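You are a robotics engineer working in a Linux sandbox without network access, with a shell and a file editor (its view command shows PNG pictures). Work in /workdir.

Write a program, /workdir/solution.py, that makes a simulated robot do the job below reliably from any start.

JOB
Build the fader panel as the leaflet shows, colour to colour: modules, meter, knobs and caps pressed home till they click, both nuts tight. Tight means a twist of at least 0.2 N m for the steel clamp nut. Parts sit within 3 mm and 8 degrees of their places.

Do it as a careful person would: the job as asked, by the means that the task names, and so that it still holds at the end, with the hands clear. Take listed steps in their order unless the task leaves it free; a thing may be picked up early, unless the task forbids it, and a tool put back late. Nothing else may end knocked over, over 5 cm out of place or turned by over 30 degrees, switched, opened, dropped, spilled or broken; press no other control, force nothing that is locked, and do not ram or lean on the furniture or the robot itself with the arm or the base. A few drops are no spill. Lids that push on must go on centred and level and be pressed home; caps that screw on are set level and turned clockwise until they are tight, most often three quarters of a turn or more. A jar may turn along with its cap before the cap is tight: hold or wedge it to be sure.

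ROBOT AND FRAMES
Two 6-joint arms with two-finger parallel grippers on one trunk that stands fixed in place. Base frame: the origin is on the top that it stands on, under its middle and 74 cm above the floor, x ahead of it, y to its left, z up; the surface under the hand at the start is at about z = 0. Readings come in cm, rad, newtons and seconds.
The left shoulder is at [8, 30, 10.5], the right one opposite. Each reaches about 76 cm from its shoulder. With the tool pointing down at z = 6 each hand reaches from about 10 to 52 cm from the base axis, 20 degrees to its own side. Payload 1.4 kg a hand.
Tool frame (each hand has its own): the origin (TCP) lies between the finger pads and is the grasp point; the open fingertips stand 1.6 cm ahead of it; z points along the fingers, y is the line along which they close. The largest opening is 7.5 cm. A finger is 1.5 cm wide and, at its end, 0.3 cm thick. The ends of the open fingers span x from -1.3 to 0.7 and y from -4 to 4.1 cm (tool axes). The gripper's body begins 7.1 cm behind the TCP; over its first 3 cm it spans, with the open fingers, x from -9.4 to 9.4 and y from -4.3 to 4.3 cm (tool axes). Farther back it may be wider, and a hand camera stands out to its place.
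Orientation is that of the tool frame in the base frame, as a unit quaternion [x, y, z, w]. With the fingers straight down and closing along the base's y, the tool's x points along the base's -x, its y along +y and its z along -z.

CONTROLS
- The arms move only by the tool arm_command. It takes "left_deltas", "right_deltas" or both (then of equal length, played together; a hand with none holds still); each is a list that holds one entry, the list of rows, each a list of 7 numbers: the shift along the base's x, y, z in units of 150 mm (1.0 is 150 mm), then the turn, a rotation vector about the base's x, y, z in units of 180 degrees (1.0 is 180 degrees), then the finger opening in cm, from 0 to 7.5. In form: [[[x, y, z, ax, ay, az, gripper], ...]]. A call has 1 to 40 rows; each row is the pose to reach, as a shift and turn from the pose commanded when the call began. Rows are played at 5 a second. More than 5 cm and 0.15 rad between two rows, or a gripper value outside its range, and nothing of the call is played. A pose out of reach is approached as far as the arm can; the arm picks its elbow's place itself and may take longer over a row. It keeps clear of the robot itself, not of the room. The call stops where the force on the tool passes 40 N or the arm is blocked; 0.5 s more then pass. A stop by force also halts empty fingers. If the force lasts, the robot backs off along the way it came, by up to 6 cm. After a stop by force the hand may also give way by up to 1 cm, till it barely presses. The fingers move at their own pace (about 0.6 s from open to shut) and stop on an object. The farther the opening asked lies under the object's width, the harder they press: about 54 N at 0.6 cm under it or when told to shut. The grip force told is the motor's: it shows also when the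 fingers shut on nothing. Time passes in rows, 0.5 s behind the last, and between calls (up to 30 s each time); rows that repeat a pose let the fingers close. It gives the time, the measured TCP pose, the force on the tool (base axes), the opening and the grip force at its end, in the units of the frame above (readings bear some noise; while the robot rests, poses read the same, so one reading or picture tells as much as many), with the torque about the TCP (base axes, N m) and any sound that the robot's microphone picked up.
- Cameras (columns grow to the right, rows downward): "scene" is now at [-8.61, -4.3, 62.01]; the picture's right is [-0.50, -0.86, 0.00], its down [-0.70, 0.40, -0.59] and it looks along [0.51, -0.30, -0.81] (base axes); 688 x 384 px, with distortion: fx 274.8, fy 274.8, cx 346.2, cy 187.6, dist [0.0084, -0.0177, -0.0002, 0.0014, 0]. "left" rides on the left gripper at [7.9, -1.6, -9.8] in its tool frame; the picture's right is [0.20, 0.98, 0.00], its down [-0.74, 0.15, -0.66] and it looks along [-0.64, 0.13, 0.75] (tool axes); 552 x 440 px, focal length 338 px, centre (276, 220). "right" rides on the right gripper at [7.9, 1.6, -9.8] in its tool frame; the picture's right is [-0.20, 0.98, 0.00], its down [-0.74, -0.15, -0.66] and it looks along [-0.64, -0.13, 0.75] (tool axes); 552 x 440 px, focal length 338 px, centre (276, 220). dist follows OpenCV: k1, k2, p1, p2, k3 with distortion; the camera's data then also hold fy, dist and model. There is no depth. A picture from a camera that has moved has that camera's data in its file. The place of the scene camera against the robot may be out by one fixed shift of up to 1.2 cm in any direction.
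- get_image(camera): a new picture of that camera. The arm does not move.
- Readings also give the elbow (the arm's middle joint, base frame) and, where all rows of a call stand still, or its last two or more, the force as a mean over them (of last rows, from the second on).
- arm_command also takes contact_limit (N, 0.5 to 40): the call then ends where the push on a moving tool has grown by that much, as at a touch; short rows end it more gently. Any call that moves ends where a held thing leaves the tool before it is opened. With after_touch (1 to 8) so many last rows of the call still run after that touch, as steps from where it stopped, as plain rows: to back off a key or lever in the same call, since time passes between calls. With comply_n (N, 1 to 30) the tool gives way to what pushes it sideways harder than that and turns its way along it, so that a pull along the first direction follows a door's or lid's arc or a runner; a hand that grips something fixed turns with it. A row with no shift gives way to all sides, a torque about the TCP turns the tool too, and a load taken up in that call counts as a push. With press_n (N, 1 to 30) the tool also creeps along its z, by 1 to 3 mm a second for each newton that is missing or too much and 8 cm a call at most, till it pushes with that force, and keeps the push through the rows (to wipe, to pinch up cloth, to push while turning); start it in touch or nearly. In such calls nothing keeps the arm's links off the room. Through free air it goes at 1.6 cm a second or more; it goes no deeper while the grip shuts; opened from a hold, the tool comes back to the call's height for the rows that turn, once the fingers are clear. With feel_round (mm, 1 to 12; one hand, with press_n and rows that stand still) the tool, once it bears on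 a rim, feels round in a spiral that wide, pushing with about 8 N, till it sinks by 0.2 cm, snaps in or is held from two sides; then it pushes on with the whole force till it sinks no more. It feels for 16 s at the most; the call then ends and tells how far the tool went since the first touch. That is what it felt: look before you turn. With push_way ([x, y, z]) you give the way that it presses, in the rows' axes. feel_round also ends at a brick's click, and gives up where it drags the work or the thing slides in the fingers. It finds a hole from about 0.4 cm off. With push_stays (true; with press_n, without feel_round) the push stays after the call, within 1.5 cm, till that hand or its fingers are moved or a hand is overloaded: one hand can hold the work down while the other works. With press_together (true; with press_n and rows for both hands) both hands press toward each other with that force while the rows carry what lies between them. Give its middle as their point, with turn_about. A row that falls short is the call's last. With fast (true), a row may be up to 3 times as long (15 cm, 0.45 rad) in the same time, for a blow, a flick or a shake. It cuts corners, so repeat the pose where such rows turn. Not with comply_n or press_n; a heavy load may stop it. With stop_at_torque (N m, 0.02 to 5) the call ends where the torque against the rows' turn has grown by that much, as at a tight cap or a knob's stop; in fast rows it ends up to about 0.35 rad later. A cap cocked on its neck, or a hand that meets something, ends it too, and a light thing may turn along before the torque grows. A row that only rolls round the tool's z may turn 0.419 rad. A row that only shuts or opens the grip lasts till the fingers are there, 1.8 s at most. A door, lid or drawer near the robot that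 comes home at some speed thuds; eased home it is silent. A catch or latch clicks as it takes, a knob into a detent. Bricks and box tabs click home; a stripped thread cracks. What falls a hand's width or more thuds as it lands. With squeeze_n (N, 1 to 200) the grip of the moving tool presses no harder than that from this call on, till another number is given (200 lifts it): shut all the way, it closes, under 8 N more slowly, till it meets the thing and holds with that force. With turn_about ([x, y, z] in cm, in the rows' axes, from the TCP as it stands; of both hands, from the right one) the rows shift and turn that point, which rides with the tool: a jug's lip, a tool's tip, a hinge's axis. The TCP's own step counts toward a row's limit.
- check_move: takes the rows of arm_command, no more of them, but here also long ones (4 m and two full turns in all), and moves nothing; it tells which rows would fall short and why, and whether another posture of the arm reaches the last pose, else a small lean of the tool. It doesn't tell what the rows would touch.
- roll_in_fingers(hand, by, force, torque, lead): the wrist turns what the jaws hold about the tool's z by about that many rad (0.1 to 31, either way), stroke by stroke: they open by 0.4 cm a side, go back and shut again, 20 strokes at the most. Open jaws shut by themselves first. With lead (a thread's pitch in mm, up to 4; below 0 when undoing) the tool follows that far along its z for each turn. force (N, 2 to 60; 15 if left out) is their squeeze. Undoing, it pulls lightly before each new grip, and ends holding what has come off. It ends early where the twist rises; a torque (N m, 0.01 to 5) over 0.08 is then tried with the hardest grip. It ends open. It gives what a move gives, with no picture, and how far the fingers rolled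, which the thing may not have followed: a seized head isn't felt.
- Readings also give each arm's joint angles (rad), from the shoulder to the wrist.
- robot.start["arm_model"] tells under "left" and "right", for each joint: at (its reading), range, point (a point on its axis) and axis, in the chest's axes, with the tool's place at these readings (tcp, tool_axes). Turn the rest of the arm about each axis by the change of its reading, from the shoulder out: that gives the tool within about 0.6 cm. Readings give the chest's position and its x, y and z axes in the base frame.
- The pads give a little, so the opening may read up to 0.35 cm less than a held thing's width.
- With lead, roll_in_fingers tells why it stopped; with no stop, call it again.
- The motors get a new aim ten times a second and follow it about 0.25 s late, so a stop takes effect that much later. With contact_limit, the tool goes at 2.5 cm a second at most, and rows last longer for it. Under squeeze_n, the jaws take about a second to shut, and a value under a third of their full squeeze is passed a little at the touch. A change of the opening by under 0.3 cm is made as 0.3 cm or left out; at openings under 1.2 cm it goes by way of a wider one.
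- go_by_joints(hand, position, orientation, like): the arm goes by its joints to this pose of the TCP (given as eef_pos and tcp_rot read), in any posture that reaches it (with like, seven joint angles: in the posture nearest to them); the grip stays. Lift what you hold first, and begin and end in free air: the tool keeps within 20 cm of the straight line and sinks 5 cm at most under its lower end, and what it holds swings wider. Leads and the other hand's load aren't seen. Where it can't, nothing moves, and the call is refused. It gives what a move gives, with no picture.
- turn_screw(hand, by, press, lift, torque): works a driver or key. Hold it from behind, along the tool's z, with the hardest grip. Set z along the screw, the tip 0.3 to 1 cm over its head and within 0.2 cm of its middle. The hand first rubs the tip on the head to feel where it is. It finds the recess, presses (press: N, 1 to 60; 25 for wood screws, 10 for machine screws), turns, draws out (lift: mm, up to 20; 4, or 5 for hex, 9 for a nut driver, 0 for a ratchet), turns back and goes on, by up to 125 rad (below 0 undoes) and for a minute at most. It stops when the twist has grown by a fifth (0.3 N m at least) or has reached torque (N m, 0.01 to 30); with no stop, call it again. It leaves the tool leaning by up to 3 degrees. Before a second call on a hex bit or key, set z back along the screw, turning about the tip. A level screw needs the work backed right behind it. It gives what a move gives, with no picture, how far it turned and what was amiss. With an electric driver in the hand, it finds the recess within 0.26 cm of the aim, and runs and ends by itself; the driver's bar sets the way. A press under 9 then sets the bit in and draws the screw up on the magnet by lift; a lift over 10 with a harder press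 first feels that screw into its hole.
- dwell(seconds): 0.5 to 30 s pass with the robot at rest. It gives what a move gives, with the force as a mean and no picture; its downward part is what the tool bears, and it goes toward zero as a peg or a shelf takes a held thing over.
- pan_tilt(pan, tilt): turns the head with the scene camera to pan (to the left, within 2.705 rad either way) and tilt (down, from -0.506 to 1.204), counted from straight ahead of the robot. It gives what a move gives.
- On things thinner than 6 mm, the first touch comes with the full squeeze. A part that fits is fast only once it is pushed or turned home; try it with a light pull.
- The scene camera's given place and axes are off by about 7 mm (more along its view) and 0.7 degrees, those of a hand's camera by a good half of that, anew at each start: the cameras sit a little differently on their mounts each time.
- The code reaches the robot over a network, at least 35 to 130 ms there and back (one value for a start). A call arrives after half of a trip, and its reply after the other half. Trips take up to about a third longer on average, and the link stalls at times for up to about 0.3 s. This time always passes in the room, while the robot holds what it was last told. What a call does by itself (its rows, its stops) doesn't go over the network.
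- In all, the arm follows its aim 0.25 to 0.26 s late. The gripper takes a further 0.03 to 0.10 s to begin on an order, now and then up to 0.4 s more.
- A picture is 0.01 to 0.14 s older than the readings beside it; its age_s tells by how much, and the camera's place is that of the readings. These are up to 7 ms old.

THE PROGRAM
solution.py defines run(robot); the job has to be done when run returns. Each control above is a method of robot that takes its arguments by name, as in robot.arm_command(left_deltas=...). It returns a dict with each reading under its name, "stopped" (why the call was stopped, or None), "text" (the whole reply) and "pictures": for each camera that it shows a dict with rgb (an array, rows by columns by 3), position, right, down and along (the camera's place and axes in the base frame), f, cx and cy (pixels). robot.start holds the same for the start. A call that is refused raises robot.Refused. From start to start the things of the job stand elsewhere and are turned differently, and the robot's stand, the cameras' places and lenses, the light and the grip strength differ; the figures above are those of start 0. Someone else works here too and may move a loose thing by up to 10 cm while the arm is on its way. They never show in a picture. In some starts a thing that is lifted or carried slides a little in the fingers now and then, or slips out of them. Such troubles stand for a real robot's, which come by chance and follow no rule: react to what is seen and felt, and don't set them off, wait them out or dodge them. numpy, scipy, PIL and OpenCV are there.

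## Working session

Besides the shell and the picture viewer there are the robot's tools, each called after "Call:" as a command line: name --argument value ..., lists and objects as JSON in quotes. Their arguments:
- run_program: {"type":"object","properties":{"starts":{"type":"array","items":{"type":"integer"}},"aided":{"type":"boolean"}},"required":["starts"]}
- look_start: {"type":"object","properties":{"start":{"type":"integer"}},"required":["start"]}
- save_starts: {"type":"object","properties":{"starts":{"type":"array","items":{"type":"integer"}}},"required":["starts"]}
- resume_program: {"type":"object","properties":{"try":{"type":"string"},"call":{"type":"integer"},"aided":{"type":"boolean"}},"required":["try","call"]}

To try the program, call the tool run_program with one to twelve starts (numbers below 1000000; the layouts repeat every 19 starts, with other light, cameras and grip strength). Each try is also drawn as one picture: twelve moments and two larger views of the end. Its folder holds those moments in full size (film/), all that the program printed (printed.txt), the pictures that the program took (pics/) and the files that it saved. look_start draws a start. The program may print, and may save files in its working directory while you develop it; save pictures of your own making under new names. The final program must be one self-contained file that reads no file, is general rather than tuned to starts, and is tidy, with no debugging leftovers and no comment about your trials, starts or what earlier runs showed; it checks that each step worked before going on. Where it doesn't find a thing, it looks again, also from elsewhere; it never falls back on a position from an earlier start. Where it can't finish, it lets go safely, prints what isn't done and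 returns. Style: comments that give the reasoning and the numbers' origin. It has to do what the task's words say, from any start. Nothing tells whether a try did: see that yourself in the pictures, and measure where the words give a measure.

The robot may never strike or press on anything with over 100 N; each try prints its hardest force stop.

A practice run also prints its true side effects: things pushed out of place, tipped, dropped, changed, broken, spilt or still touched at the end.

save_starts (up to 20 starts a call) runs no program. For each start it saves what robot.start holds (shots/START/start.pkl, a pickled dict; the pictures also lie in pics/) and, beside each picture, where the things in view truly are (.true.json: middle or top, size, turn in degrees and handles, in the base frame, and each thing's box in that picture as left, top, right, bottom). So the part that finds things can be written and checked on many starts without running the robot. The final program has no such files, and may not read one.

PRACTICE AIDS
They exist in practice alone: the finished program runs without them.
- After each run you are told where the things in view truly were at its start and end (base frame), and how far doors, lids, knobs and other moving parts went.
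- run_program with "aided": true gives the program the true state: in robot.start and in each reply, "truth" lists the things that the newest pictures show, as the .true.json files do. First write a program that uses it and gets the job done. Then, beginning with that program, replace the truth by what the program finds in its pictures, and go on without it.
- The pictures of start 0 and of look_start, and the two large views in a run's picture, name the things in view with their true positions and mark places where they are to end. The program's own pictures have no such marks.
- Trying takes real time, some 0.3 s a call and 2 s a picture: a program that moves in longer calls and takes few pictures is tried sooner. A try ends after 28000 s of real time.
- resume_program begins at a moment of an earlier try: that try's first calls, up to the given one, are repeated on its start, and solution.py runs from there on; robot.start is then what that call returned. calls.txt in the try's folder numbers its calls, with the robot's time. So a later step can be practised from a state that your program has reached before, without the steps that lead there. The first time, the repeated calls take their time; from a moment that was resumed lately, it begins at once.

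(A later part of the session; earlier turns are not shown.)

```bash
cd /workdir; sed -n 292,332p src/d_arm.py; cat src/g_grasp.py
```

```text
                self.aim, self.aim_known = self.q.copy(), False
                return reply
        if free and np.abs(self.q - before).max() > 0.1:
            self.rest()
        if free and self.aim_known:
            lead = self.aim - self.q
            for way, sign in enumerate((-1, 1)):
                # A joint that slid shows its lead; one that should have shows that it needs more.
                shown = ((np.abs(self.q - before) > 0.003) & (sign * self.side > 0.5) & (sign * lead > 0)
                         | (sign * (lead - self.leads[way]) > 0))
                change = np.clip(lead - self.leads[way], -0.008, 0.008)
                self.leads[way] = np.clip(self.leads[way] + 0.5 * shown * change, -3 * self.DRAG, 3 * self.DRAG)
        return reply

    def leading(self, path):
        """The commands with which the joints pass along a path of readings."""
        aims, last, aim = [], self.here, self.q + self.leads.mean(axis=0)
        for q in path:
            moves = np.abs(q - last) > 0.001
            aim = np.where(moves, q + np.where(q > last, self.leads[1] + self.lash, self.leads[0] - self.lash), aim)
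            last = np.where(moves, q, last)
            aims.append(aim)
        return aims

    def follow(self, path, **options):
        if not self.aim_known:
            self.relax()
        return self.command(self.leading(path), **options)

    def cruise(self, legs):
        """Follows paths one after the other. The soft arm swings about once a second,
        and rows that are averaged over that time hardly set it off."""
        rows, last = [], self.here
        for leg in filter(len, legs):
            steps = [last] * 4 + self.spaced(last, leg, 0.95) + [leg[-1]] * 4
            rows, last = rows + [np.mean(steps[k:k + 5], axis=0) for k in range(len(steps) - 4)], leg[-1]
        self.follow(rows)

    def reaches(self, T, margin=0.05):
        """The readings for a pose, if no joint comes nearer than margin to its end."""
        q = self.model.readings(T)
from f_find import *

# ---------------------------------------------------------------------------
# Which arm takes a part, how, and where it goes next.
# Costs are in rough units of risk: 1 is a noticeably worse grip or posture.
# ---------------------------------------------------------------------------

PITCHES = np.arange(-36, 37, 6) * DEG  # beyond this the gripper's body comes down on the table
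CANTS = np.array([0, 12, -12, 24, -24]) * DEG  # beyond this the upper finger misses even a knob
SKEWS = np.array([0, 14, -14, 28, -28]) * DEG
RELEASE = 0.9  # how much wider than a part the fingers open to let go of it
LOOK = 4.0  # from this far behind the grip, the fingers no longer hide the part


class Move:
    """An arm takes a thing from the tool pose pick, with the fingers that far open.

    It comes from the readings hover along down. held is the thing's pose once the pads have squared it.
    """

    def __init__(self, arm, pick, held, hover, down, width, opening, cost):
        self.arm, self.pick, self.held, self.hover, self.down = arm, pick, held, hover, down
        self.width, self.opening, self.cost, self.direct = width, opening, cost, True


def strain(arm, poses, rise):
    """The cost of coming near the joints' ends at these poses or that far above them; infinite beyond reach."""
    low, high = (arm.model.rough_readings(T) for T in (poses, shifted(poses, rise * EZ)))
    leeway = np.minimum(arm.chain.leeway(low), arm.chain.leeway(high))
    return np.where(leeway > 0.045, 6 * np.maximum(0.2 - leeway, 0) + 12 * arm.chain.overbend(high), np.inf)


def cheapest(costs, most):
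    """The indices of the lowest finite costs, in their order."""
    order = np.argsort(costs, axis=None)[:most]
    return zip(*np.unravel_index(order[np.isfinite(costs.flat[order])], costs.shape))


def fallen(thing, T, level):
    """A part as it comes to lie when it is let go at T: on the face that is lowest."""
    kind, up = thing.kind, T[2, :3]
    R = T[:3, :3] @ rotation(unit(np.cross(np.eye(3)[np.argmax(np.abs(up))] * np.sign(up), up))
                             * np.arccos(min(1.0, np.abs(up).max())))
    T = pose(apply(T, kind.middle) - R @ kind.middle, R)
    return Thing(kind, thing.colour, shifted(T, (level - apply(T, kind.corners)[:, 2].min()) * EZ))


class Picks:
    """The tool poses from which the fingers can take a thing as it lies.

    The hand may pitch about the line along which it closes. With a cant it also leans along
    that line, away from the robot's own body, and tips a small part as it closes. As a last
    resort it takes a part by an end, or comes skewed about the vertical and turns it with the pads.
    """

    def __init__(self, thing, obstacles, failed=(), cants=(0,), last_resort=False):
        self.thing, self.obstacles = thing, obstacles
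        self.failed = [move for move in failed if np.linalg.norm(move.pick[:3, 3] - thing.middle) < 3]
        self.fitting = {}
        self.own = None if thing.kind.small else Obstacles(thing.solids)
        kind, T = thing.kind, thing.pose
        corners = apply(T, kind.corners)
        asides = (0, 0.35, -0.35) + (0.7, -0.7) * last_resort
        skews = SKEWS if last_resort and (kind.turns < 24 or abs(T[2, 2]) < 0.9) else (0,)
        pitch, aside, short = (v.ravel() for v in np.meshgrid(PITCHES, asides, (0, 0.3, 0.7)))
        poses, grabs, costs, self.ways = [np.zeros((0, 4, 4))], [np.zeros((0, 4, 4))], [[]], []
        for (point, axis, width), side, cant, skew in itertools.product(kind.grips, (1, -1), cants, skews):
            middle, y = apply(T, point), side * T[:3, :3] @ axis
            if abs(y[2]) > (0.1 if kind.turns == 24 and axis[2] == 0 else 0.3 if cant else 0.6):
                continue
            # With a diagonal near the way they close, a part would jam between the pads instead of turning.
            if skew and np.arctan2(np.ptp(corners @ unit(np.cross(y, EZ))), width) - abs(skew) < 28 * DEG:
                continue
            # The fingertips' lower corner stays 0.25 cm above the thing's underside.
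            depth = ((corners - middle) @ unit(y * y[2] - EZ)).max() - 0.25
            depth = min(kind.bite, depth - (width / 2 + 0.7) * abs(np.sin(cant))) - short
            tipping = pose(middle, rotation(skew * EZ) @ rotation(cant * unit(np.cross(y, EZ)))) @ pose(-middle)
            y = tipping[:3, :3] @ y
            down = unit(y * y[2] - EZ)
            z = np.outer(np.cos(pitch), down) + np.outer(np.sin(pitch), np.cross(y, down))
            R = np.stack([np.cross(y, z), np.broadcast_to(y, z.shape), z], axis=-1)
            bite = (depth - np.maximum(*((x - aside) * -np.sin(pitch) for x in (0.73, -0.54)))) / np.cos(pitch)
            held_at = np.c_[aside, 0 * aside, TIP - bite]
            enough = bite > -0.3
            poses.append(pose(middle - (R @ held_at[..., None])[..., 0], R)[enough])
            grabs.append(inverse(tipping @ T) @ poses[-1])  # the tool in the thing's frame
            costs.append((2 * np.abs(aside) + 2 * short + 3 * np.maximum(0.3 - bite, 0) + 3 * abs(y[2])
                          + 2 * abs(cant) + 3 * abs(skew)
                          + 0.3 * (axis is not kind.grips[0][1] and kind.turns < 4) + 0.3 * abs(point[1]))[enough])
            self.ways += [(down, width, (width + 1.4 * abs(np.sin(skew))) / np.cos(skew))] * enough.sum()
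        self.poses, self.grabs, self.costs = (np.concatenate(part) for part in (poses, grabs, costs))

    def turn_to(self, T):
        """0 for the poses that are turned like T, up to 2 for those that are turned right round."""
        return np.abs(3 - np.einsum("nij,ij->n", self.poses[:, :3, :3], T[:3, :3])) / 2

    def cost_for(self, arm):
        cost = self.costs + strain(arm, self.poses, 2.0)
        some = np.isfinite(cost)
        if some.any():
            room = guard_room(arm.chain, arm.model.rough_readings(self.poses[some]), 3.0)
            # The command leads the tool by some millimetres, and the guard is known to a centimetre.
            tight = 0.4 * np.maximum(2.5 - room, 0) + 5 * np.maximum(1.5 - room, 0)
            cost[some] += np.where(room > 0, tight * (1 + len(self.failed) / 2), np.inf)
        # A plan should stay the same when it is made anew on the way, but not when it has failed.
        failures = sum(np.exp(-self.turn_to(move.pick) / 0.1) * (1 if move.arm is arm else 0.5) for move in self.failed)
        return cost + 0.25 * np.sqrt(self.turn_to(arm.tool)) + failures * (1 + failures)

    def fit(self, i):
        """(opening, added cost) with which the fingers get round the thing, or None."""
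        if i not in self.fitting:
            T, self.fitting[i] = self.poses[i], None
            for spare, margin, cost in ((1.6, 0.4, 0), (1.1, 0.2, 0.4), (0.7, 0.05, 1.2)):
                opening = min(OPEN, self.ways[i][2] + spare)
                if self.obstacles.admit(T, opening, margin) and (not self.own or self.own.admit(T, opening, 0)):
                    self.fitting[i] = opening, cost
                    break
        return self.fitting[i]

    def move(self, arm, i, cost):
        """The move for one of the poses, if the arm gets there."""
        T, (down, width, _), fit = self.poses[i], self.ways[i], self.fit(i)
        q = fit and arm.reaches(T, 0.03)
        if q is None or self.obstacles.room(arm, q, fit[0]) <= 0:
            return None
        options = []
        # Near the robot's own body there is more room along the fingers than straight above.
        for way in (down, T[:3, 2]):
            hover = arm.reaches(shifted(T, -LOOK * way), 0.03)
            if hover is None or arm.chain.overbend(hover) > 0:
                hover = raised(arm, q, LOOK, -way)
            options.append((min(self.obstacles.room(arm, hover, fit[0]), 1.5), hover, way))
        room, hover, down = max(options, key=lambda option: option[0])
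        if room < 0.3 or hover is q:
            return None
        return Move(arm, T, T @ inverse(self.grabs[i]), hover, down, width, fit[0], cost + fit[1] + 1.5 - room)


class Planner:
    def __init__(self, bench, arms):
        self.bench, self.arms, self.failed = bench, arms, []

    def obstacles(self, but=None):
        return Obstacles(self.bench.room + self.bench.blocks + self.bench.solids(but))

    @staticmethod
    def home_costs(arm, kind, grabs, home):
        """For each grab (the tool in the part's frame) and each of the part's like turns: tool pose and cost."""
        places = home @ kind.spins @ grabs[:, None]
        lean = np.arccos(np.clip(-grabs[:, 2, 2], -1, 1))
        cost = np.where(lean < 27 * DEG, (lean / (14 * DEG)) ** 2, np.inf)
        cost = np.repeat(cost[:, None], kind.turns, axis=1)
        some = np.isfinite(cost[:, 0])
        cost[some] += strain(arm, places[some], kind.brim - kind.seat + 0.6)
        return places, cost

    def way_home(self, arm, home):
        """The pose at home in which the held thing is best put in, or None."""
        thing = arm.load.thing
        places, costs = self.home_costs(arm, thing.kind, inverse(arm.load.hold)[None], home)
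        obstacles = self.obstacles()
        for _, k in cheapest(costs, 24):
            if obstacles.admit(shifted(places[0, k], 0.15 * EZ), arm.opening + RELEASE, 0.1):
                return home @ thing.kind.spins[k]
        return None

    def direct(self, picks, home):
        """The best move that takes a thing straight home, or None."""
        kind, best = picks.thing.kind, None
        for arm in self.arms:
            first = picks.cost_for(arm)
            some = np.flatnonzero(np.isfinite(first))
            places, costs = self.home_costs(arm, kind, picks.grabs[some], home)
            costs += first[some, None]
            for i, in cheapest(costs.min(axis=1), 200):
                if best and costs[i].min() >= best.cost:
                    break
                width = picks.ways[some[i]][1]
                admitted = (costs[i, k] for k, in cheapest(costs[i], 8)
                            if picks.obstacles.admit(places[i, k], width + RELEASE, 0.15))
                cost = picks.fit(some[i]) and next(admitted, None)
                move = cost is not None and picks.move(arm, some[i], cost)
                if move and (not best or move.cost < best.cost):
                    best = move
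        return best

    @staticmethod
    def set_down_costs(grabs):
        """For each grab and each pitch of the tool: the cost of letting go of the part like that."""
        ups = np.array([tool_pose(np.zeros(3), 0, pitch)[2, :3] for pitch in PITCHES])
        tilt = np.arccos(np.clip(grabs[:, 2, :3] @ ups.T, -1, 1))
        # Up to 33 degrees a part falls upright; with more it is only a step on the way.
        askew = np.abs(tilt - np.pi / 2 * np.rint(tilt / (np.pi / 2)))
        return (np.where(askew < 33 * DEG, (askew / (18 * DEG)) ** 2, np.inf) + (PITCHES / (30 * DEG)) ** 2
                + 8 * np.rint(tilt / (np.pi / 2)))

    def spots(self, thing, home, obstacles):
        """Free places on board and table, and the cost of each: they should be handy for the arm nearest home."""
        # What slips on the way there should land well away from the table's edges.
        points = apply(self.bench.console, self.bench.GRID[inside((-22, 23, -42, 48), self.bench.GRID)])
        points[:, 2] = self.bench.ground(points)
        level = np.ptp(self.bench.ground(points[:, None] + 2.5 * self.bench.AROUND), axis=1) == 0
        room = np.min([solid.clearance(points + 0.4 * EZ) for solid in obstacles.solids[2:]], axis=0)
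        radius = min((np.linalg.norm((points - arm.chain.foot)[:, :2], axis=1) for arm in self.arms),
                     key=lambda r: r[np.argmin(np.linalg.norm(points - home[:3, 3], axis=1))])
        cost = (0.1 * np.maximum(np.abs(radius - 31) - 5, 0) + 0.4 * np.maximum(6 - room, 0)
                + 0.01 * np.linalg.norm(points - thing.middle, axis=1))
        free = level & (room > 3.5)
        return points[free], cost[free]

    def set_down(self, arm, thing, grab, width, home):
        """(cost, tool pose) for laying a held thing down where it can be taken better; None if there is no place."""
        kind, obstacles = thing.kind, self.obstacles(thing)
        spots, spot_costs = self.spots(thing, home, obstacles)
        pitch_costs = self.set_down_costs(grab[None])[0]
        tools, costs, (hand, pad) = [], [], hand_points(round(width + RELEASE, 1))
        for j, in cheapest(pitch_costs, 3):
            R = turned(tool_pose(np.zeros(3), 0, PITCHES[j])[:3, :3], 18)
            middle = R @ apply(inverse(grab), kind.middle)
            # If the fingertips stick out below the part, it has to drop the rest of the way.
            underside = (apply(inverse(grab), kind.corners) @ R[0, 2]).min()
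            drop = np.clip(underside - (hand @ R[0, 2] - pad).min() + 0.1, 0, 0.8)
            middle[:, 2] = underside - drop
            tools.append(pose(spots[:, None] - middle, R))
            costs.append(pitch_costs[j] + 5 * drop + spot_costs[:, None] + strain(arm, tools[-1], 2.0)
                         + np.where(guard_room(arm.chain, arm.model.rough_readings(tools[-1]).reshape(-1, 6), 4.0) > 3,
                                    0, np.inf).reshape(len(spots), -1))
        if not costs:
            return None
        # A little chance keeps the candidates from being all alike.
        tools, costs = np.array(tools), np.array(costs)
        others, found, trials = Obstacles(obstacles.solids[2:]), [], 0
        for index in cheapest(costs + np.random.default_rng(0).random(costs.shape), 1500):
            T = tools[index] @ inverse(grab)
            points = apply(T, kind.points)
            if (np.ptp(self.bench.ground(points)) > 0 or others.clearance(points) < 1.2
                    or not obstacles.admit(shifted(tools[index], 0.1 * EZ), width + RELEASE, 0.5)):
                continue
            onward = self.outlook(Picks(fallen(thing, T, spots[index[1], 2]), obstacles), home)
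            found.append((costs[index] + min(onward, 12 + spot_costs[index[1]]), tools[index]))
            trials += 4 if onward < 8 else 1
            if trials >= 24:
                break
        return min(found, key=lambda f: f[0], default=None)

    def outlook(self, picks, home):
        """The cost of a thing's next move if it lies like that: home, or else one turn nearer to upright."""
        if picks.thing.upright:
            move = self.direct(picks, home)
            return move.cost if move else np.inf
        costs = (np.min([picks.cost_for(arm) for arm in self.arms], axis=0)
                 + self.set_down_costs(picks.grabs).min(axis=1, initial=np.inf))
        return next((3.5 + costs[i] for i, in cheapest(costs, 30) if picks.fit(i)), np.inf)

    def plan(self, thing, home):
        """The best move with a thing, or None."""
        body = [np.zeros(3)] + [arm.chain.foot for arm in self.arms]
        cramped = thing.kind.small and np.linalg.norm((body - thing.middle)[:, :2], axis=1).min() < 13
        picks = functools.partial(Picks, thing, self.obstacles(thing), self.failed)
        best = self.choose(picks(CANTS if cramped else (0,)), home)
        if thing.kind.small and (best is None or best.cost > 15 or cramped and best.cost > 5):
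            best = self.choose(picks(CANTS, last_resort=True), home) or best
        return best

    def choose(self, picks, home):
        """The best of the picks: straight home, or else to a place from where the thing gets there."""
        thing = picks.thing
        best = self.direct(picks, home)
        for arm in self.arms:
            later = self.set_down_costs(picks.grabs).min(axis=1, initial=np.inf)
            first, tried = picks.cost_for(arm) + 3.5, []  # a second handling has its own risk
            for i, in cheapest(first + later, 2500):
                if len(tried) == 3 or best and first[i] + later[i] >= best.cost:
                    break
                if any(np.abs(picks.poses[i, :3, :3] - R).max() < 0.08 for R in tried):
                    continue
                move = picks.move(arm, i, first[i])
                if move:
                    tried.append(move.pick[:3, :3])
                    rest = self.set_down(arm, thing, picks.grabs[i], move.width, home)
                    move.cost, move.direct = move.cost + (rest[0] if rest else np.inf), False
                    if rest and (not best or move.cost < best.cost):
                        best = move
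        return best
```

```bash
cd /workdir; cat src/h_look.py
```

```text
from g_grasp import *
from base import say  # DEV

# ---------------------------------------------------------------------------
# Getting about and looking round.
# ---------------------------------------------------------------------------


class Trouble(Exception):
    """A step went wrong in a way that a new try may mend."""


class Load:
    """A thing in the fingers. hold is its pose in the tool's frame, and origin the move that took it.

    One camera tells its distance only by its size, to a millimetre or two; farther is the
    correction along the line of sight that contacts at known heights have shown.
    """

    def __init__(self, thing, hold, origin, farther):
        self.thing, self.origin, self.width, self.farther = thing, origin, origin.width, farther
        # The pads centre it and turn its nearest axis along the way they close.
        across = hold[1, :3]
        k = np.argmax(np.abs(across))
        R = hold[:3, :3] if thing.kind.turns == 24 and k < 2 else (
            rotation(np.cross(hold[:3, k] * np.sign(across[k]), EY)) @ hold[:3, :3])
        self.point = min((grip[0] for grip in thing.kind.grips), key=lambda p: np.linalg.norm(apply(hold, p)))
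        self.hold = pose(apply(hold, self.point) * (1, 0, 1) - R @ self.point, R)
        self.gripped = self.seen = self.hold
        self.expect(self.hold, (0.25, 0.04, 0.15), (0.7, 2.5, 0.7))
        self.clearest = 0.8  # the best support that its fits have had

    def scatter_of(self, hold, shift, degrees):
        return spread(pose(apply(hold, self.point)), shift, np.array(degrees) * DEG)

    def expect(self, hold, shift, degrees):
        self.usual, self.scatter = hold, self.scatter_of(hold, shift, degrees)

    @property
    def points(self):
        return apply(self.hold, self.thing.kind.points)

    @property
    def firm(self):
        """Whether it still sits between the pads about as it was gripped."""
        slid = (apply(self.hold, self.point) - apply(self.gripped, self.point))[2]
        return slid < 0.45 and angle_between(self.hold[:3, 2], self.gripped[:3, 2]) < 15 * DEG

    def see(self, picture, mount, pressing):
        """Measures the hold. False if the thing isn't seen in the fingers."""
        back, shape, first = inverse(mount), self.thing.shape, self.seen is self.gripped
        sight = unit(apply(back @ self.seen, self.point))

        def fitted(hold, scatter, tries):
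            return best_fit(picture, shape, back @ hold, carried(back, scatter), (), tries, self.clearest - 0.1)

        def moved(fit):
            # Only a shift across the view counts: a thing's apparent size changes with the light.
            return np.linalg.norm(np.cross(apply(fit.T, self.point), sight)) > (0.35 if first else 0.14)

        # Edges in the background may lead a search astray, so the last hold is followed up as well.
        kept = Fit(picture, shape, back @ self.usual, carried(back, self.scatter), (), back @ self.seen, False)
        fit = plain = max(kept, fitted(self.usual, self.scatter, 2), key=lambda f: f.support * f.count)
        if moved(fit) or fit.support < self.clearest - 0.1:
            # One camera can't tell a slide from a shift across its view, but things slide downwards.
            down = unit(-(picture.camera @ back)[2, :3] * (1, 0, 1))
            scatter = self.scatter_of(self.seen, (0.08 + 0.07 * first, 0.04, 0.08), (1, 3, 1))
            scatter[:3, :3] += 0.25 * np.outer(down, down)
            slid = fitted(shifted(self.seen, 0.3 * down), scatter, 5)
            if moved(slid) and slid.support > fit.support + (-0.05 if moved(fit) else 0.1):
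                fit = slid
        # A touch may have swung it about the line between the pads. But while it is
        # pressed into its place, that place hides some of its edges.
        pivot, least = pose(apply(self.seen, self.point)), (10 if self.thing.kind.small else 2) * DEG
        for angle in (0, 20, -20, 40, -40, 60, -60, 80, -80):
            if fit.support < self.clearest - (0.45 if pressing else 0.3):
                hold = pivot @ turn(angle * DEG * EY) @ inverse(pivot) @ self.seen
                swung = fitted(hold, self.scatter_of(hold, (0.4, 0.05, 0.3), (2, 9, 2)), 2)
                if swung.support > fit.support + 0.13 and angle_between(swung.T[:3, 2], plain.T[:3, 2]) > least:
                    fit = swung
        self.support = fit.support  # DEV
        if fit.support < (0.5 if moved(fit) else 0.4):
            return False
        self.seen, self.clearest = mount @ fit.T, max(self.clearest, fit.support)
        self.hold = mount @ shifted(fit.T, self.farther * sight)
        if fit is not plain:
            self.expect(self.seen, (0.15, 0.04, 0.12), (0.7, 2.5, 0.7))
            say('   refit', round(plain.support, 2))  # DEV
        return True

    def turn_over(self):
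        """Notes that a nut is the other way up than was thought."""
        self.gripped = self.seen = self.hold = self.hold @ NUT_OVER
        self.expect(self.hold, (0.15, 0.04, 0.15), (0.7, 2.5, 0.7))

    def touches(self, picture, T, height):
        """Learns from a picture that showed it at T while it bore on something of known height."""
        sight = unit(apply(T, self.point) - picture.camera[:3, 3])
        self.farther = float(np.clip(self.farther + 0.8 * (height - T[2, 3]) / sight[2], -0.3, 0.3))


class Scout:
    """Both arms, the bench, and all that it takes to know where things are."""

    # Half a module's length round each thing may be in the way after someone has moved it,
    # so long ways keep above the tallest of them.
    CLUTTER = box_solid((-100, -150, 0), (150, 150, MAT + 4.2))

    def __init__(self, robot):
        self.robot = robot
        self.arms = [Arm(robot, hand) for hand in ("left", "right")]
        self.random = np.random.default_rng(0)
        self.bench, self.planner, self.views = None, None, {}
        self.shunned = []  # places of parts for which no way was found

    # -- Moving ---------------------------------------------------------------

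    def surroundings(self, arm):
        """The solids in an arm's way, and those that it keeps out of on long ways."""
        other = next(a for a in self.arms if a is not arm)
        studs = box_solid((-10.2, -17.2, 0), (10.2, 11.2, STUD_TOP)).moved(self.bench.console)
        return self.bench.room + self.bench.solids() + arm_solids(other), [self.CLUTTER, studs]

    def obstacles(self, arm):
        return Obstacles(sum(self.surroundings(arm), []))

    def verify(self, arm):
        """Raises Trouble if the last move was stopped or the load has gone."""
        if arm.load and arm.opening < arm.load.width - 0.6:
            self.lose(arm)
        if arm.reply["stopped"]:
            raise Trouble(f"the {arm.hand} arm was stopped: {arm.reply['stopped']}")

    def lose(self, arm):
        thing, arm.load = arm.load.thing, None
        below = arm.tool[:3, 3] * (1, 1, 0) + MAT * EZ
        if min(solid.clearance(below + EZ) for solid in self.bench.frame.solids) < 2:
            below[2] = PANEL
        self.bench.last_seen[thing.kind, thing.colour] = below
        self.bench.leads.append((below, thing.colour or thing.kind))
        raise Trouble(f"the {thing} has left the fingers")

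    def travel(self, arm, q, opening=None):
        """Takes an arm to joint readings by a free way, after the other one has made room."""
        for other in self.arms:
            if other is not arm and not other.parked:
                self.park(other)
        self.drive(arm, q, arm.grip if opening is None else opening)

    def drive(self, arm, q, opening):
        # A way that was barred is tried again higher up.
        for least in (0, 2, 4):
            legs = plan_way(arm, q, opening, *self.surroundings(arm), least)
            if legs is None:
                raise Trouble(f"no free way for the {arm.hand} arm")
            arm.parked = False
            if opening > arm.opening and legs[0] and guard_room(arm.chain, arm.here, opening) < 2:
                # There is no room to open the fingers before the hand has risen.
                arm.cruise(legs[:1])
                self.verify(arm)
                legs = legs[1:]
            arm.grip = opening
            arm.cruise(legs)
            self.verify(arm)
            if np.abs(arm.q - q).max() < 0.07:
                return
            say('  fell short', arm.q - q)  # DEV
        raise Trouble(f"the {arm.hand} arm doesn't get there")

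    def glide(self, arm, *goals, free=True):
        """Moves the tool along straight lines, the last at 2 cm a second: it may end in a touch."""
        path, origin = [], arm.tool
        for goal in goals:
            part, origin = arm.line(goal, 0.45 if goal is goals[-1] else 1.5, origin), goal
            if part is None:
                raise Trouble(f"beyond the {arm.hand} arm's reach")
            path += part
        arm.follow(path, free=free)
        self.verify(arm)

    def rise(self, arm, height, way=EZ):
        arm.follow([raised(arm, arm.here, h, way) for h in np.linspace(0, height, int(height) + 2)[1:]])
        self.verify(arm)

    def park(self, arm):
        """Folds an arm high on its own side, as far out as the wall allows."""
        outward, obstacles = np.sign(arm.chain.foot[1]) * arm.chain.sign[0], self.obstacles(arm)
        for heading in (50, 35, 20, 5):
            q = np.array([outward * heading * DEG, -0.11, 1.87, 1.38, np.pi / 2, 0])
            if obstacles.room(arm, q, OPEN) >= 3:
                break
        self.drive(arm, q, arm.grip)
        arm.parked = True

    # -- Taking pictures ------------------------------------------------------

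    def look(self, arm, pressing=False):
        """A picture of the hand's camera, placed by the console where that is in view."""
        model, bench = arm.model, self.bench
        model.drift = np.eye(4)
        picture = arm.picture()
        if arm.load:
            picture.shows_load = arm.load.see(picture, model.mount, pressing)
            picture.blockers += [s.moved(inverse(model.mount) @ arm.load.hold) for s in arm.load.thing.shape.solids]
        T, covariance = model.prior(picture.state, bench.console)
        if pressing:
            # The joints give behind their encoders.
            covariance = covariance + spread(inverse(model.mount), 0.35, 1.0 * DEG)
        screens = [solid.moved(inverse(picture.camera)) for thing in bench.loose() for solid in thing.solids]
        fit = best_fit(picture, bench.built, T, covariance, screens, tries=6 if len(model.sightings) < 8 else 2)
        sound = not pressing and fit.support > 0.6
        if fit.support < 0.62 and fit.count > 100 and len(model.sightings) >= 8:
            # Now and then the joints come to rest a centimetre off their readings.
            covariance = covariance + spread(inverse(model.mount), 0.7, 1.3 * DEG)
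            wide = best_fit(picture, bench.built, T, covariance, screens, tries=3)
            if wide.support > fit.support + 0.12:
                fit, sound = wide, False
                say('   wide')  # DEV
        picture.anchored = fit.support > (0.6 if len(model.sightings) < 8 else 0.5) and fit.count > 60
        if picture.anchored:
            miss = gap(picture.camera @ inverse(model.mount), bench.console @ inverse(model.mount @ fit.T))  # DEV
            say('   look', arm.hand, round(fit.support, 2), fit.count, round(fit.strain, 1), miss[:3], miss[3:] / DEG, *(('load', round(arm.load.support, 2), apply(arm.load.hold, arm.load.point), gap(arm.load.usual, arm.load.hold)[3:] / DEG) if arm.load else ()))  # DEV
            if sound and (fit.strain < 7 or len(model.sightings) < 12):
                model.learn(picture.state, bench.console, fit)
            picture.camera = bench.console @ inverse(fit.T)
            model.drift = picture.camera @ inverse(arm.tool @ model.mount)
        else:  # DEV
            say('   look', arm.hand, 'free', round(fit.support, 2), fit.count, *(('load', round(arm.load.support, 2), apply(arm.load.hold, arm.load.point), gap(arm.load.usual, arm.load.hold)[3:] / DEG) if arm.load else ()))  # DEV
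        return picture

    def study(self, arm):
        picture = self.look(arm)
        self.bench.notice(picture)
        return picture

    def locate_console(self):
        """Finds the console with the scene camera, turning the head if it has to."""
        data, (pan, tilt) = self.robot.start["pictures"]["scene"], self.robot.start["head pan, tilt"]
        for turn_by in (0, 0, 0.4, -0.4, 0.8):
            picture = Picture(data)
            console = find_console(picture)
            if console is not None:
                self.bench = Bench(console, find_leaflet(picture, console))
                self.planner = Planner(self.bench, self.arms)
                return
            self.robot.pan_tilt(pan=pan + turn_by, tilt=tilt)
            data = self.robot.get_image(camera="scene")["pictures"]["scene"]
        raise Trouble("the console isn't in sight")

    def aimed_at(self, arm, point, distances, count):
        """Random readings with which the camera looks at a point from such a distance; the sight lines."""
        near, far = distances
        yaw, tilt, distance = self.random.uniform((-np.pi, -0.25, near), (np.pi, 0.5, far), (count, 3)).T
        R = Rotation.from_euler("ZY", np.c_[yaw, -tilt]).as_matrix() @ DOWN
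        sight = R @ arm.model.mount[:3, 2] * distance[:, None]
        q = arm.model.rough_readings(pose(point - sight - R @ arm.model.mount[:3, 3], R))
        good = arm.chain.leeway(q) > 0.07
        return q[good], sight[good]

    def see_fingers(self, arm):
        """The fingers show how the camera sits on the hand."""
        picture = arm.picture()
        picture.blockers = []
        fit = best_fit(picture, finger_shape(arm.hand, arm.opening), *arm.model.prior(None, np.eye(4)))
        say('   fingers', arm.opening, round(fit.support, 2))  # DEV
        if fit.support > 0.5:
            arm.model.learn(None, np.eye(4), fit)

    def calibrate(self, arm):
        """Looks at the console from the postures that tell most about the arm's errors."""
        console, model, obstacles = self.bench.console, arm.model, self.obstacles(arm)
        self.see_fingers(arm)
        views = []
        for distances in ((19, 30), (25, 45)):
            if len(views) < 30:
                readings, sights = self.aimed_at(arm, apply(console, (0, -2, DECK)), distances, 300)
                views += [(q, np.linalg.norm(sight)) for q, sight in zip(readings[:70], sights)
                          if obstacles.room(arm, q, OPEN) > 1.5]

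        def gain(view):
            q, distance = view
            _, J, scatter = model.expect((q, np.sign(q - arm.q)), console)
            ratio = np.linalg.solve(scatter * (distance / 20) ** 2, J @ model.covariance @ J.T)
            learnt = np.linalg.slogdet(np.eye(6) + ratio)[1]
            # The first view is a plain one that shows the whole console.
            return learnt - (3 * abs(q[5]) + abs(distance - 27) if not done else 0)

        done = 0
        for _ in range(min(12, len(views))):
            q, _ = views.pop(int(np.argmax([gain(view) for view in views])))
            try:
                self.travel(arm, q, (OPEN, 5, 3, 1.8, OPEN)[done])
            except Trouble:
                continue
            if self.look(arm).anchored:
                model.drift, done = np.eye(4), done + 1
                if done == 5:
                    say('calibrated', arm.hand, gap(model.design, model.mount)[:3], model.value[:6] / DEG, model.value[6:9])  # DEV
                    return
                if done > 1:
                    self.see_fingers(arm)
        raise Trouble(f"the {arm.hand} camera doesn't find the console")

    def overviews(self, arm):
        """Postures high over the table, each with the cells of the bench's grid that it shows well."""
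        if arm not in self.views:
            cells, obstacles, lens = self.bench.cells, self.obstacles(arm), arm.picture()
            screens, views = self.bench.room[2:] + self.bench.frame.solids, []
            # The hand points down, more or less, at any heading and roll.
            low, high = (-1.8, -0.4, 0.8, 0.9, 1.0, -1.95), (1.8, 0.7, 2.1, 1.48, 2.15, 1.95)
            for q in self.random.uniform(low, high, (1200, 6)):
                T = arm.model.tool(q)
                if len(views) < 350 and 9 < T[2, 3] < 30 and T[2, 2] < -0.6 and obstacles.room(arm, q, OPEN) > 2:
                    lens.camera = T @ arm.model.mount
                    sight = cells - lens.camera[:3, 3]
                    distance = np.linalg.norm(sight, axis=1)
                    shown = (distance < 43) & (-sight[:, 2] > 0.6 * distance) & lens.inside(lens.pixel(cells), 18)
                    shown[shown] = lens.shows(cells[shown], screens, 0.5)
                    views.append((q, shown))
            self.views[arm] = views
        return self.views[arm]

    def sweep(self, arm, interest, least, until=lambda: False):
        """Takes the overviews that show most of the interesting cells, whose interest then fades."""
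        views = self.overviews(arm)
        for _ in range(10):
            worth = [interest @ shown - 2 * np.abs(q - arm.q).max() for q, shown in views]
            q, shown = views[int(np.argmax(worth))]
            if until() or (interest * (interest > 0.2)) @ shown < least:
                return
            del views[int(np.argmax(worth))]
            try:
                self.travel(arm, q, OPEN)
            except Trouble:
                continue
            self.study(arm)
            interest[shown] *= 0.1

    def survey(self):
        self.locate_console()
        bench = self.bench
        for arm in self.arms:
            self.park(arm)
        # Parts are laid out on the board and round it.
        interest = 1.0 * bench.over((-34, 24, -51, 52), bench.cells)
        for arm in self.arms:
            self.calibrate(arm)
            # Each arm's errors tell a little about where the robot truly stands against the console.
            base = sum(a.model.value[Calibration.FOOT][:2] for a in self.arms) * 0.4
            bench.room = room_solids(bench.console, bench.leaflet, flat_pose(*base, 0))
            share = np.where(bench.cells[:, 1] * arm.chain.foot[1] > 0, 1, 0.15 if arm is self.arms[0] else 1)
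            mine = interest * share
            self.sweep(arm, mine, 5)
            interest = mine / share
        say('survey', [(str(t), t.middle.round(1).tolist(), round(t.doubt, 2)) for t in bench.things])  # DEV

    def inspect(self, point, earlier=()):
        return self.study(self.view(point, earlier))

    def view(self, point, earlier=()):
        """Brings a camera near a point, on another side than the earlier pictures were. Returns its arm."""
        options = []
        for arm in self.arms:
            readings, sights = self.aimed_at(arm, point, (16, 34), 600)
            costs = 0.25 * np.linalg.norm(sights, axis=1) + 0.3 * np.abs(readings - arm.q).max(axis=1) + arm.parked
            costs += 15 * arm.chain.overbend(readings)
            for picture in earlier:
                costs += 6 * np.maximum(unit(sights) @ unit(point - picture.camera[:3, 3]) - 0.6, 0)
            options += [(cost, arm, q, sight) for cost, q, sight in zip(costs, readings, sights)]
        screens = Obstacles(self.bench.room[1:] + [s for s in self.bench.solids() if s.clearance(point) > 0.7])
        obstacles = {arm: self.obstacles(arm) for arm in self.arms}
        for _, arm, q, sight in sorted(options, key=lambda option: option[0])[:200]:
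            line = point + 0.5 * EZ - np.linspace(0.05, 0.8, 25)[:, None] * sight
            if screens.clearance(line) > 0.3 and obstacles[arm].room(arm, q, OPEN) > 0.5:
                self.travel(arm, q, OPEN)
                return arm
        raise Trouble("no view of that place")

    def find(self, kind, colour, home):
        """A loose part of this kind. One that couldn't be taken is only chosen again if there is no other."""
        bench = self.bench

        def known():
            return [thing for thing in bench.all_of(kind, colour) if not thing.seated
                    and all(np.linalg.norm(thing.middle - point) > 2 for point in self.shunned)]

        bench.missed, tried = (kind, colour, home), []
        for round_ in range(3):
            if not known():
                self.follow_signs(kind, colour, known, tried)
            if not known():
                self.comb(None if round_ else bench.last_seen.get((kind, colour)), known)
                self.shunned = self.shunned if known() else []
        self.follow_signs(kind, colour, known, tried)
        bench.missed = None
        if not known():
            raise Trouble(f"the {colour + ' ' if colour else ''}{kind.name} is nowhere to be seen")
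        return known()[0]

    def follow_signs(self, kind, colour, until, tried):
        """Looks closely, from up to three sides, at the places where there are signs of a part."""
        bench, last = self.bench, self.bench.last_seen.get((kind, colour))

        def earlier(point):
            return [picture for place, picture in tried if np.linalg.norm(point - place) < 3]

        for _ in range(12):
            # A cap of that colour may have been taken for another kind.
            signs = [(t.middle, t.views) for t in bench.loose() if t.kind in CAPS and t.colour == colour
                     and kind in CAPS and (not t.sure or t.doubt > 0.3 or len(bench.all_of(t.kind, colour)) > 1)]
            signs = [(point, []) for point, what in bench.leads[::-1] if what in (kind, colour or kind)
                     and all(np.linalg.norm((point - t.middle)[:2]) > 2 for t in bench.loose())] + signs
            signs = [sign for sign in signs if len(earlier(sign[0])) < 3]
            if until() or not signs:
                return
            point, views = min(signs, key=lambda sign: len(earlier(sign[0])) + (
                0 if last is None else min(1.5, np.linalg.norm(sign[0] - last) / 10)))
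            say(' inspect', point)  # DEV
            try:
                tried.append((point, self.inspect(point, views + [picture for picture in earlier(point) if picture])))
            except Trouble:
                tried += [(point, None)] * 2

    def comb(self, last, until):
        """Looks all over the bench, or round the place where a part was last seen."""
        cells = self.bench.cells
        # Who moves a thing leaves it within 10 cm.
        interest = np.ones(len(cells)) if last is None else 3.0 * (np.linalg.norm((cells - last)[:, :2], axis=1) < 14)
        say(' sweep', last)  # DEV
        middle = np.average(cells, axis=0, weights=interest + 1e-9)
        for arm in sorted(self.arms, key=lambda a: np.linalg.norm(middle - a.chain.foot)):
            self.sweep(arm, interest, 4, until)
```

```bash
cd /workdir; cat src/i_hands.py; cat dev/t_p74.py; cat dev/t_mc.py
```

```text
from h_look import *

# ---------------------------------------------------------------------------
# Taking parts and laying them down.
# ---------------------------------------------------------------------------


class Hands(Scout):
    HOVER = 3.0  # the hand leaves straight upward by this much

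    def __init__(self, robot):
        super().__init__(robot)
        self.farther = {}  # for each hand and kind, the corrections of the parts that went home

    def approach(self, kind, colour, home):
        """Brings a hand over a part, until the look from there confirms the plan."""
        arm, picture, second_looks = None, None, 0
        for attempt in range(9):
            thing = self.find(kind, colour, home)
            move = self.planner.plan(thing, home)
            say(' plan', thing, thing.middle, round(np.degrees(np.arccos(np.clip(thing.pose[2, 2], -1, 1)))), round(thing.doubt, 2), thing.sure, move and (move.arm.hand, move.direct, round(move.cost, 1), round(np.degrees(np.arccos(-move.pick[2, 2]))), move.opening))  # DEV
            fresh = picture in thing.views[:1]
            if move is None and second_looks > 2:
                break
            if move is None or fresh and not thing.sure and second_looks < 2:
                arm, picture, second_looks = None, None, second_looks + 1
                with contextlib.suppress(Trouble):
                    picture = self.inspect(thing.middle, thing.views)
                continue
            shift, twist = np.linalg.norm(gap(move.arm.tool, move.arm.model.tool(move.hover)).reshape(2, 3), axis=1)
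            there = arm is move.arm and shift < 1.5 and twist < 0.35
            if there and fresh:
                return thing, move
            if there:
                self.planner.failed.append(move)
                arm = None
                continue
            # If each look changes the plan, the same arm's last one has to do.
            settled = fresh and arm is move.arm and attempt >= 5
            arm = move.arm
            try:
                self.travel(arm, move.hover, move.opening)
            except Trouble:
                self.planner.failed += [move, move]
                raise
            if settled:
                return thing, move
            picture = self.study(arm)
        self.shunned.append(thing.middle)
        if not thing.sure and thing in self.bench.things:
            # It may never have been there, and must not keep the search from going on.
            self.bench.things.remove(thing)
        raise Trouble(f"no sure way to take the {thing}")

    def take(self, kind, colour, home):
        thing, move = self.approach(kind, colour, home)
        arm = move.arm
        arm.grip = move.opening
        self.glide(arm, shifted(move.pick, -2.0 * move.down), move.pick)
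        arm.settle(move.pick, (0.15, 0.15, 0.1), 1.5 * DEG, tries=3)
        say(' at pick', gap(move.pick, arm.tool)[:3], arm.force)  # DEV
        self.bench.forget(thing)
        if np.linalg.norm(gap(move.pick, arm.tool)[:3]) < 0.5:
            hold = inverse(arm.tool) @ move.held
            arm.set_grip(0, squeeze_n=200)
            say(' gripped', arm.opening, move.width)  # DEV
            # The pads give by about a millimetre.
            if abs(arm.opening - move.width + 0.08) < 0.3:
                arm.load = Load(thing, hold, move, np.median(self.farther.get((arm.hand, kind), [0.0])))
                self.rise(arm, self.HOVER, -move.down)
                self.watch(arm)
                return arm
        self.let_go(arm, move.opening, -move.down)
        self.planner.failed.append(move)
        self.bench.leads.append((thing.middle, colour or kind))
        raise Trouble(f"the fingers didn't get the {thing} as planned")

    def watch(self, arm, pressing=False):
        """A look that has to show the load in the fingers."""
        self.verify(arm)
        picture = self.look(arm, pressing)
        if not picture.shows_load:
            raise Trouble(f"the {arm.load.thing} isn't seen in the fingers")
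        return picture

    def let_go(self, arm, opening, way=EZ):
        arm.load = None
        arm.relax()
        arm.set_grip(opening)
        self.rise(arm, self.HOVER, way)

    def lay_down(self, arm, home):
        """Lays the load on a free place, turned as far upright as the hand can."""
        load = arm.load
        for _ in range(4):
            found = self.planner.set_down(arm, load.thing, inverse(load.hold), load.width, home)
            if found is None:
                break
            T = found[1] @ load.hold
            self.travel(arm, raised(arm, arm.model.readings(found[1]), self.HOVER))
            self.study(arm)
            moved = np.linalg.norm(gap(T, found[1] @ load.hold).reshape(2, 3), axis=1) > (0.4, 0.1)
            points = apply(T, load.thing.kind.points)
            if not moved.any() and Obstacles(self.bench.solids()).clearance(points) > 0.8:
                say(' lay down at', apply(T, load.thing.kind.middle), round(np.degrees(np.arccos(np.clip(T[2, 2], -1, 1)))), round(found[0], 1))  # DEV
                return self.release_at(arm, T @ inverse(load.hold), self.bench.ground(points).max())
        self.put_back(arm)

    def put_back(self, arm):
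        """Returns the load to where it was taken from."""
        load, move = arm.load, arm.load.origin
        self.travel(arm, move.hover)
        sunk = load.thing.level - apply(move.pick, load.points)[:, 2].min()
        say(' put back', sunk)  # DEV
        self.release_at(arm, shifted(move.pick, max(sunk, 0) * EZ), load.thing.level, -move.down)

    def release_at(self, arm, goal, level, way=EZ):
        load = arm.load
        T = goal @ load.hold
        # Commanded 2 mm too deep, the soft arm sets it down with about 2 N.
        self.glide(arm, shifted(goal, 1.5 * way), shifted(goal, -0.2 * EZ), free=False)
        self.let_go(arm, load.width + RELEASE + 0.6, way)
        self.bench.things.append(fallen(load.thing, T, level))
        self.study(arm)

    def free_hands(self, home):
        """After trouble: gets whatever is held safely out of the fingers."""
        for arm in self.arms:
            for way in (lambda: self.lay_down(arm, home), lambda: self.put_back(arm), lambda: self.put_back(arm)):
                if arm.load:
                    try:
                        way()
                    except Trouble as trouble:
                        say('TROUBLE in freeing', trouble)  # DEV
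                        print("Not laid down yet:", trouble)
import sys; sys.path[:0]=['/workdir/dev','/workdir/src']
from drive import *
import v as V
def moves(run):
    out=[]
    with open(f'/workdir/runs/{run}/moves.pkl','rb') as f:
        while True:
            try: out.append(pickle.load(f))
            except EOFError: return out
def parts(chain,q,opening):
    T, _, (foot, shoulder, elbow, *_) = chain.frames(q)
    finger = FINGER_SPHERES + (0, opening / 2, 0, 0)
    spheres = np.r_[finger, finger * (1, -1, 1, 1), HAND_SPHERES * (1, -np.sign(chain.foot[1]), 1, 1)]
    centres = apply(T,spheres[:,:3])
    foot, outward, up = foot * (1, 1, 0), unit((shoulder - foot) * (1, 1, 0)), unit(elbow - shoulder)
    caps = dict(mast=(np.zeros(3), 70 * EZ, 0.3), drum=(np.zeros(3), 4 * EZ, 4.6),**{f'foot{z}':(foot + (1.5, -8.3, z), 16.6 * EY, 1.7) for z in (0.5,2,3.5,5)},sh=(foot + 10.6 * EZ - outward, 3 * outward, 4.1),up=(shoulder + 1.8 * up - 2.6 * np.cross(np.cross(EZ, outward), up), 24 * up, 4.8))
    r=[]
    for k,(end,along,radius) in caps.items():
        share=np.clip((centres-end)@along/(along@along),0,1); d=np.linalg.norm(centres-end-share[:,None]*along,axis=1)-spheres[:,3]-radius
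        r.append((round(d.min(),1),k,spheres[d.argmin(),:3].tolist()))
    return sorted(r)[:2]
if __name__=='__main__':
    job=load_snap('/workdir/runs/050_start74/snap_822.pkl'); arm=job.arms[0]
    print(arm.model.value[:6]/DEG, arm.model.value[6:9])
    for m in moves('050_start74'):
        if 826<=m['n']<=838:
            print(m['n'],len(m['aims']),'q0',m['q0'],'q1',m['q1'],m['force'])
            print('    first aim',parts(arm.chain,m['aims'][0],3.5),'\n    last aim',parts(arm.chain,m['aims'][-1],3.5),'\n    q1',parts(arm.chain,m['q1'],3.5),'\n    true',parts(arm.chain,arm.chain.solve(arm.model.tool(m['q1'])),3.5), parts(arm.chain,m['q1']+arm.model.value[:6],3.5))
    job=load_snap('/workdir/runs/050_start81/snap_730.pkl'); arm=job.arms[1]; L=V.looks('050_start81')
    K=[T for k,c,T,s,d in L[751]['things'] if k=='knob' and c=='red']; print(len(K))
    K=[T for k,c,T,s,d in L[738]['things'] if k=='knob' and c=='red'][0]
    for m in moves('050_start81'):
        if 738<=m['n']<=741:
            T=arm.model.tool(m['q1']); print(m['n'],m['q1'],m['force'],'axis in tool',apply(inverse(T)@K,np.array([(0,0,0),(0,0,.83),(0,0,1.66)])).round(2).tolist(),'y',T[:3,1],'z',T[:3,2],parts(arm.chain,m['q1'],3.2))
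"""t_mc.py SEED N: the planner on random places of small parts in the zones where they are laid out"""
import os; os.environ['OPENBLAS_NUM_THREADS']='1'
import sys; sys.path[:0]=['/workdir/dev','/workdir/src']
from drive import *
import re,time
def snap_of(run,name):
    for l in open(f'/workdir/runs/{run}/dev.txt'):
        if '=====' in l and name in l: return load_snap(f'/workdir/runs/{run}/snap_{l.split()[0]}.pkl')
RUNS=['045_start47','045_start48','045_start49','045_start50','045_start55','043_start46','045_start52']
ZONES={'A':(-1.5,22.5,-45,-24),'B':(0,22.5,15,47.5),'C':(-16.5,-2,-44,-9),'D':(-27,-7,10,34)}
WHO={'A':[FADER,FADER,KEY,NUT],'B':[KNOB,KEY,NUT],'C':[KNOB],'D':[FADER,KEY]}
def make(seed):
    r=np.random.default_rng(seed); run=RUNS[r.integers(len(RUNS))]; z='ABCD'[r.integers(4)]; kind=WHO[z][r.integers(len(WHO[z]))]
    job=snap_of(run,'None nut' if kind is NUT else 'red knob'); B=job.bench; job.planner.failed=[]
    colour=None if kind is NUT else COLOURS[r.integers(4)]
    lying=r.random()<0.35
    while True:
        x0,x1,y0,y1=ZONES[z]; p=apply(B.console,(r.uniform(x0,x1),r.uniform(y0,y1),0))
        true=p-apply(B.console,(0,0,0))+dict(zip(RUNS,[(30,-13.5,0),(25,-8.5,0),(30,6.5,0),(30,-23.5,0),(30,-8.5,0),(30,-3.5,0),(30,-13.5,0)]))[run]
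        d=np.linalg.norm(true[:2]-np.array([(0,0),(6.2,30),(6.2,-30)]),axis=1)
        if d[0]<8.5 or d[1:].min()<9 or d[1:].min()>52.5: continue
        R=rotation(r.uniform(-np.pi,np.pi)*EZ)@(kind.rests[1+r.integers(2 if kind is FADER else 1)] if lying else np.eye(3))
        T=pose(p-R@kind.middle,R); level=B.ground(p); T=shifted(T,(level-apply(T,kind.corners)[:,2].min())*EZ)
        pts=apply(T,kind.points)
        if Obstacles(B.room[2:]+B.blocks+B.solids()).clearance(pts)<0.3: continue
        if level==0 and B.room[1].clearance(pts).min()<0: continue
        break
    t=Thing(kind,colour,T); B.things.append(t)
    part=[s for st in STEPS for s in st if s[0] is kind and s[1]==colour][r.integers(2) if kind is NUT else 0]
    return job,t,B.console@flat_pose(part[2],part[3],kind.seat),f'{seed} {run} {z} {t} {true[:2].round(1)} z{level:.0f} {"lying" if lying else "up"} mast {d[0]:.0f} foot {d[1:].min():.0f}'
if __name__=='__main__':
    for seed in range(int(sys.argv[1]),int(sys.argv[1])+int(sys.argv[2])):
        job,t,home,text=make(seed); t0=time.time(); m=job.planner.plan(t,home)
        print(text,'->',m and (m.arm.hand,m.direct,round(float(m.cost),1),round(float(m.opening-m.width),1)),'%.0fs'%(time.time()-t0),flush=True)
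```

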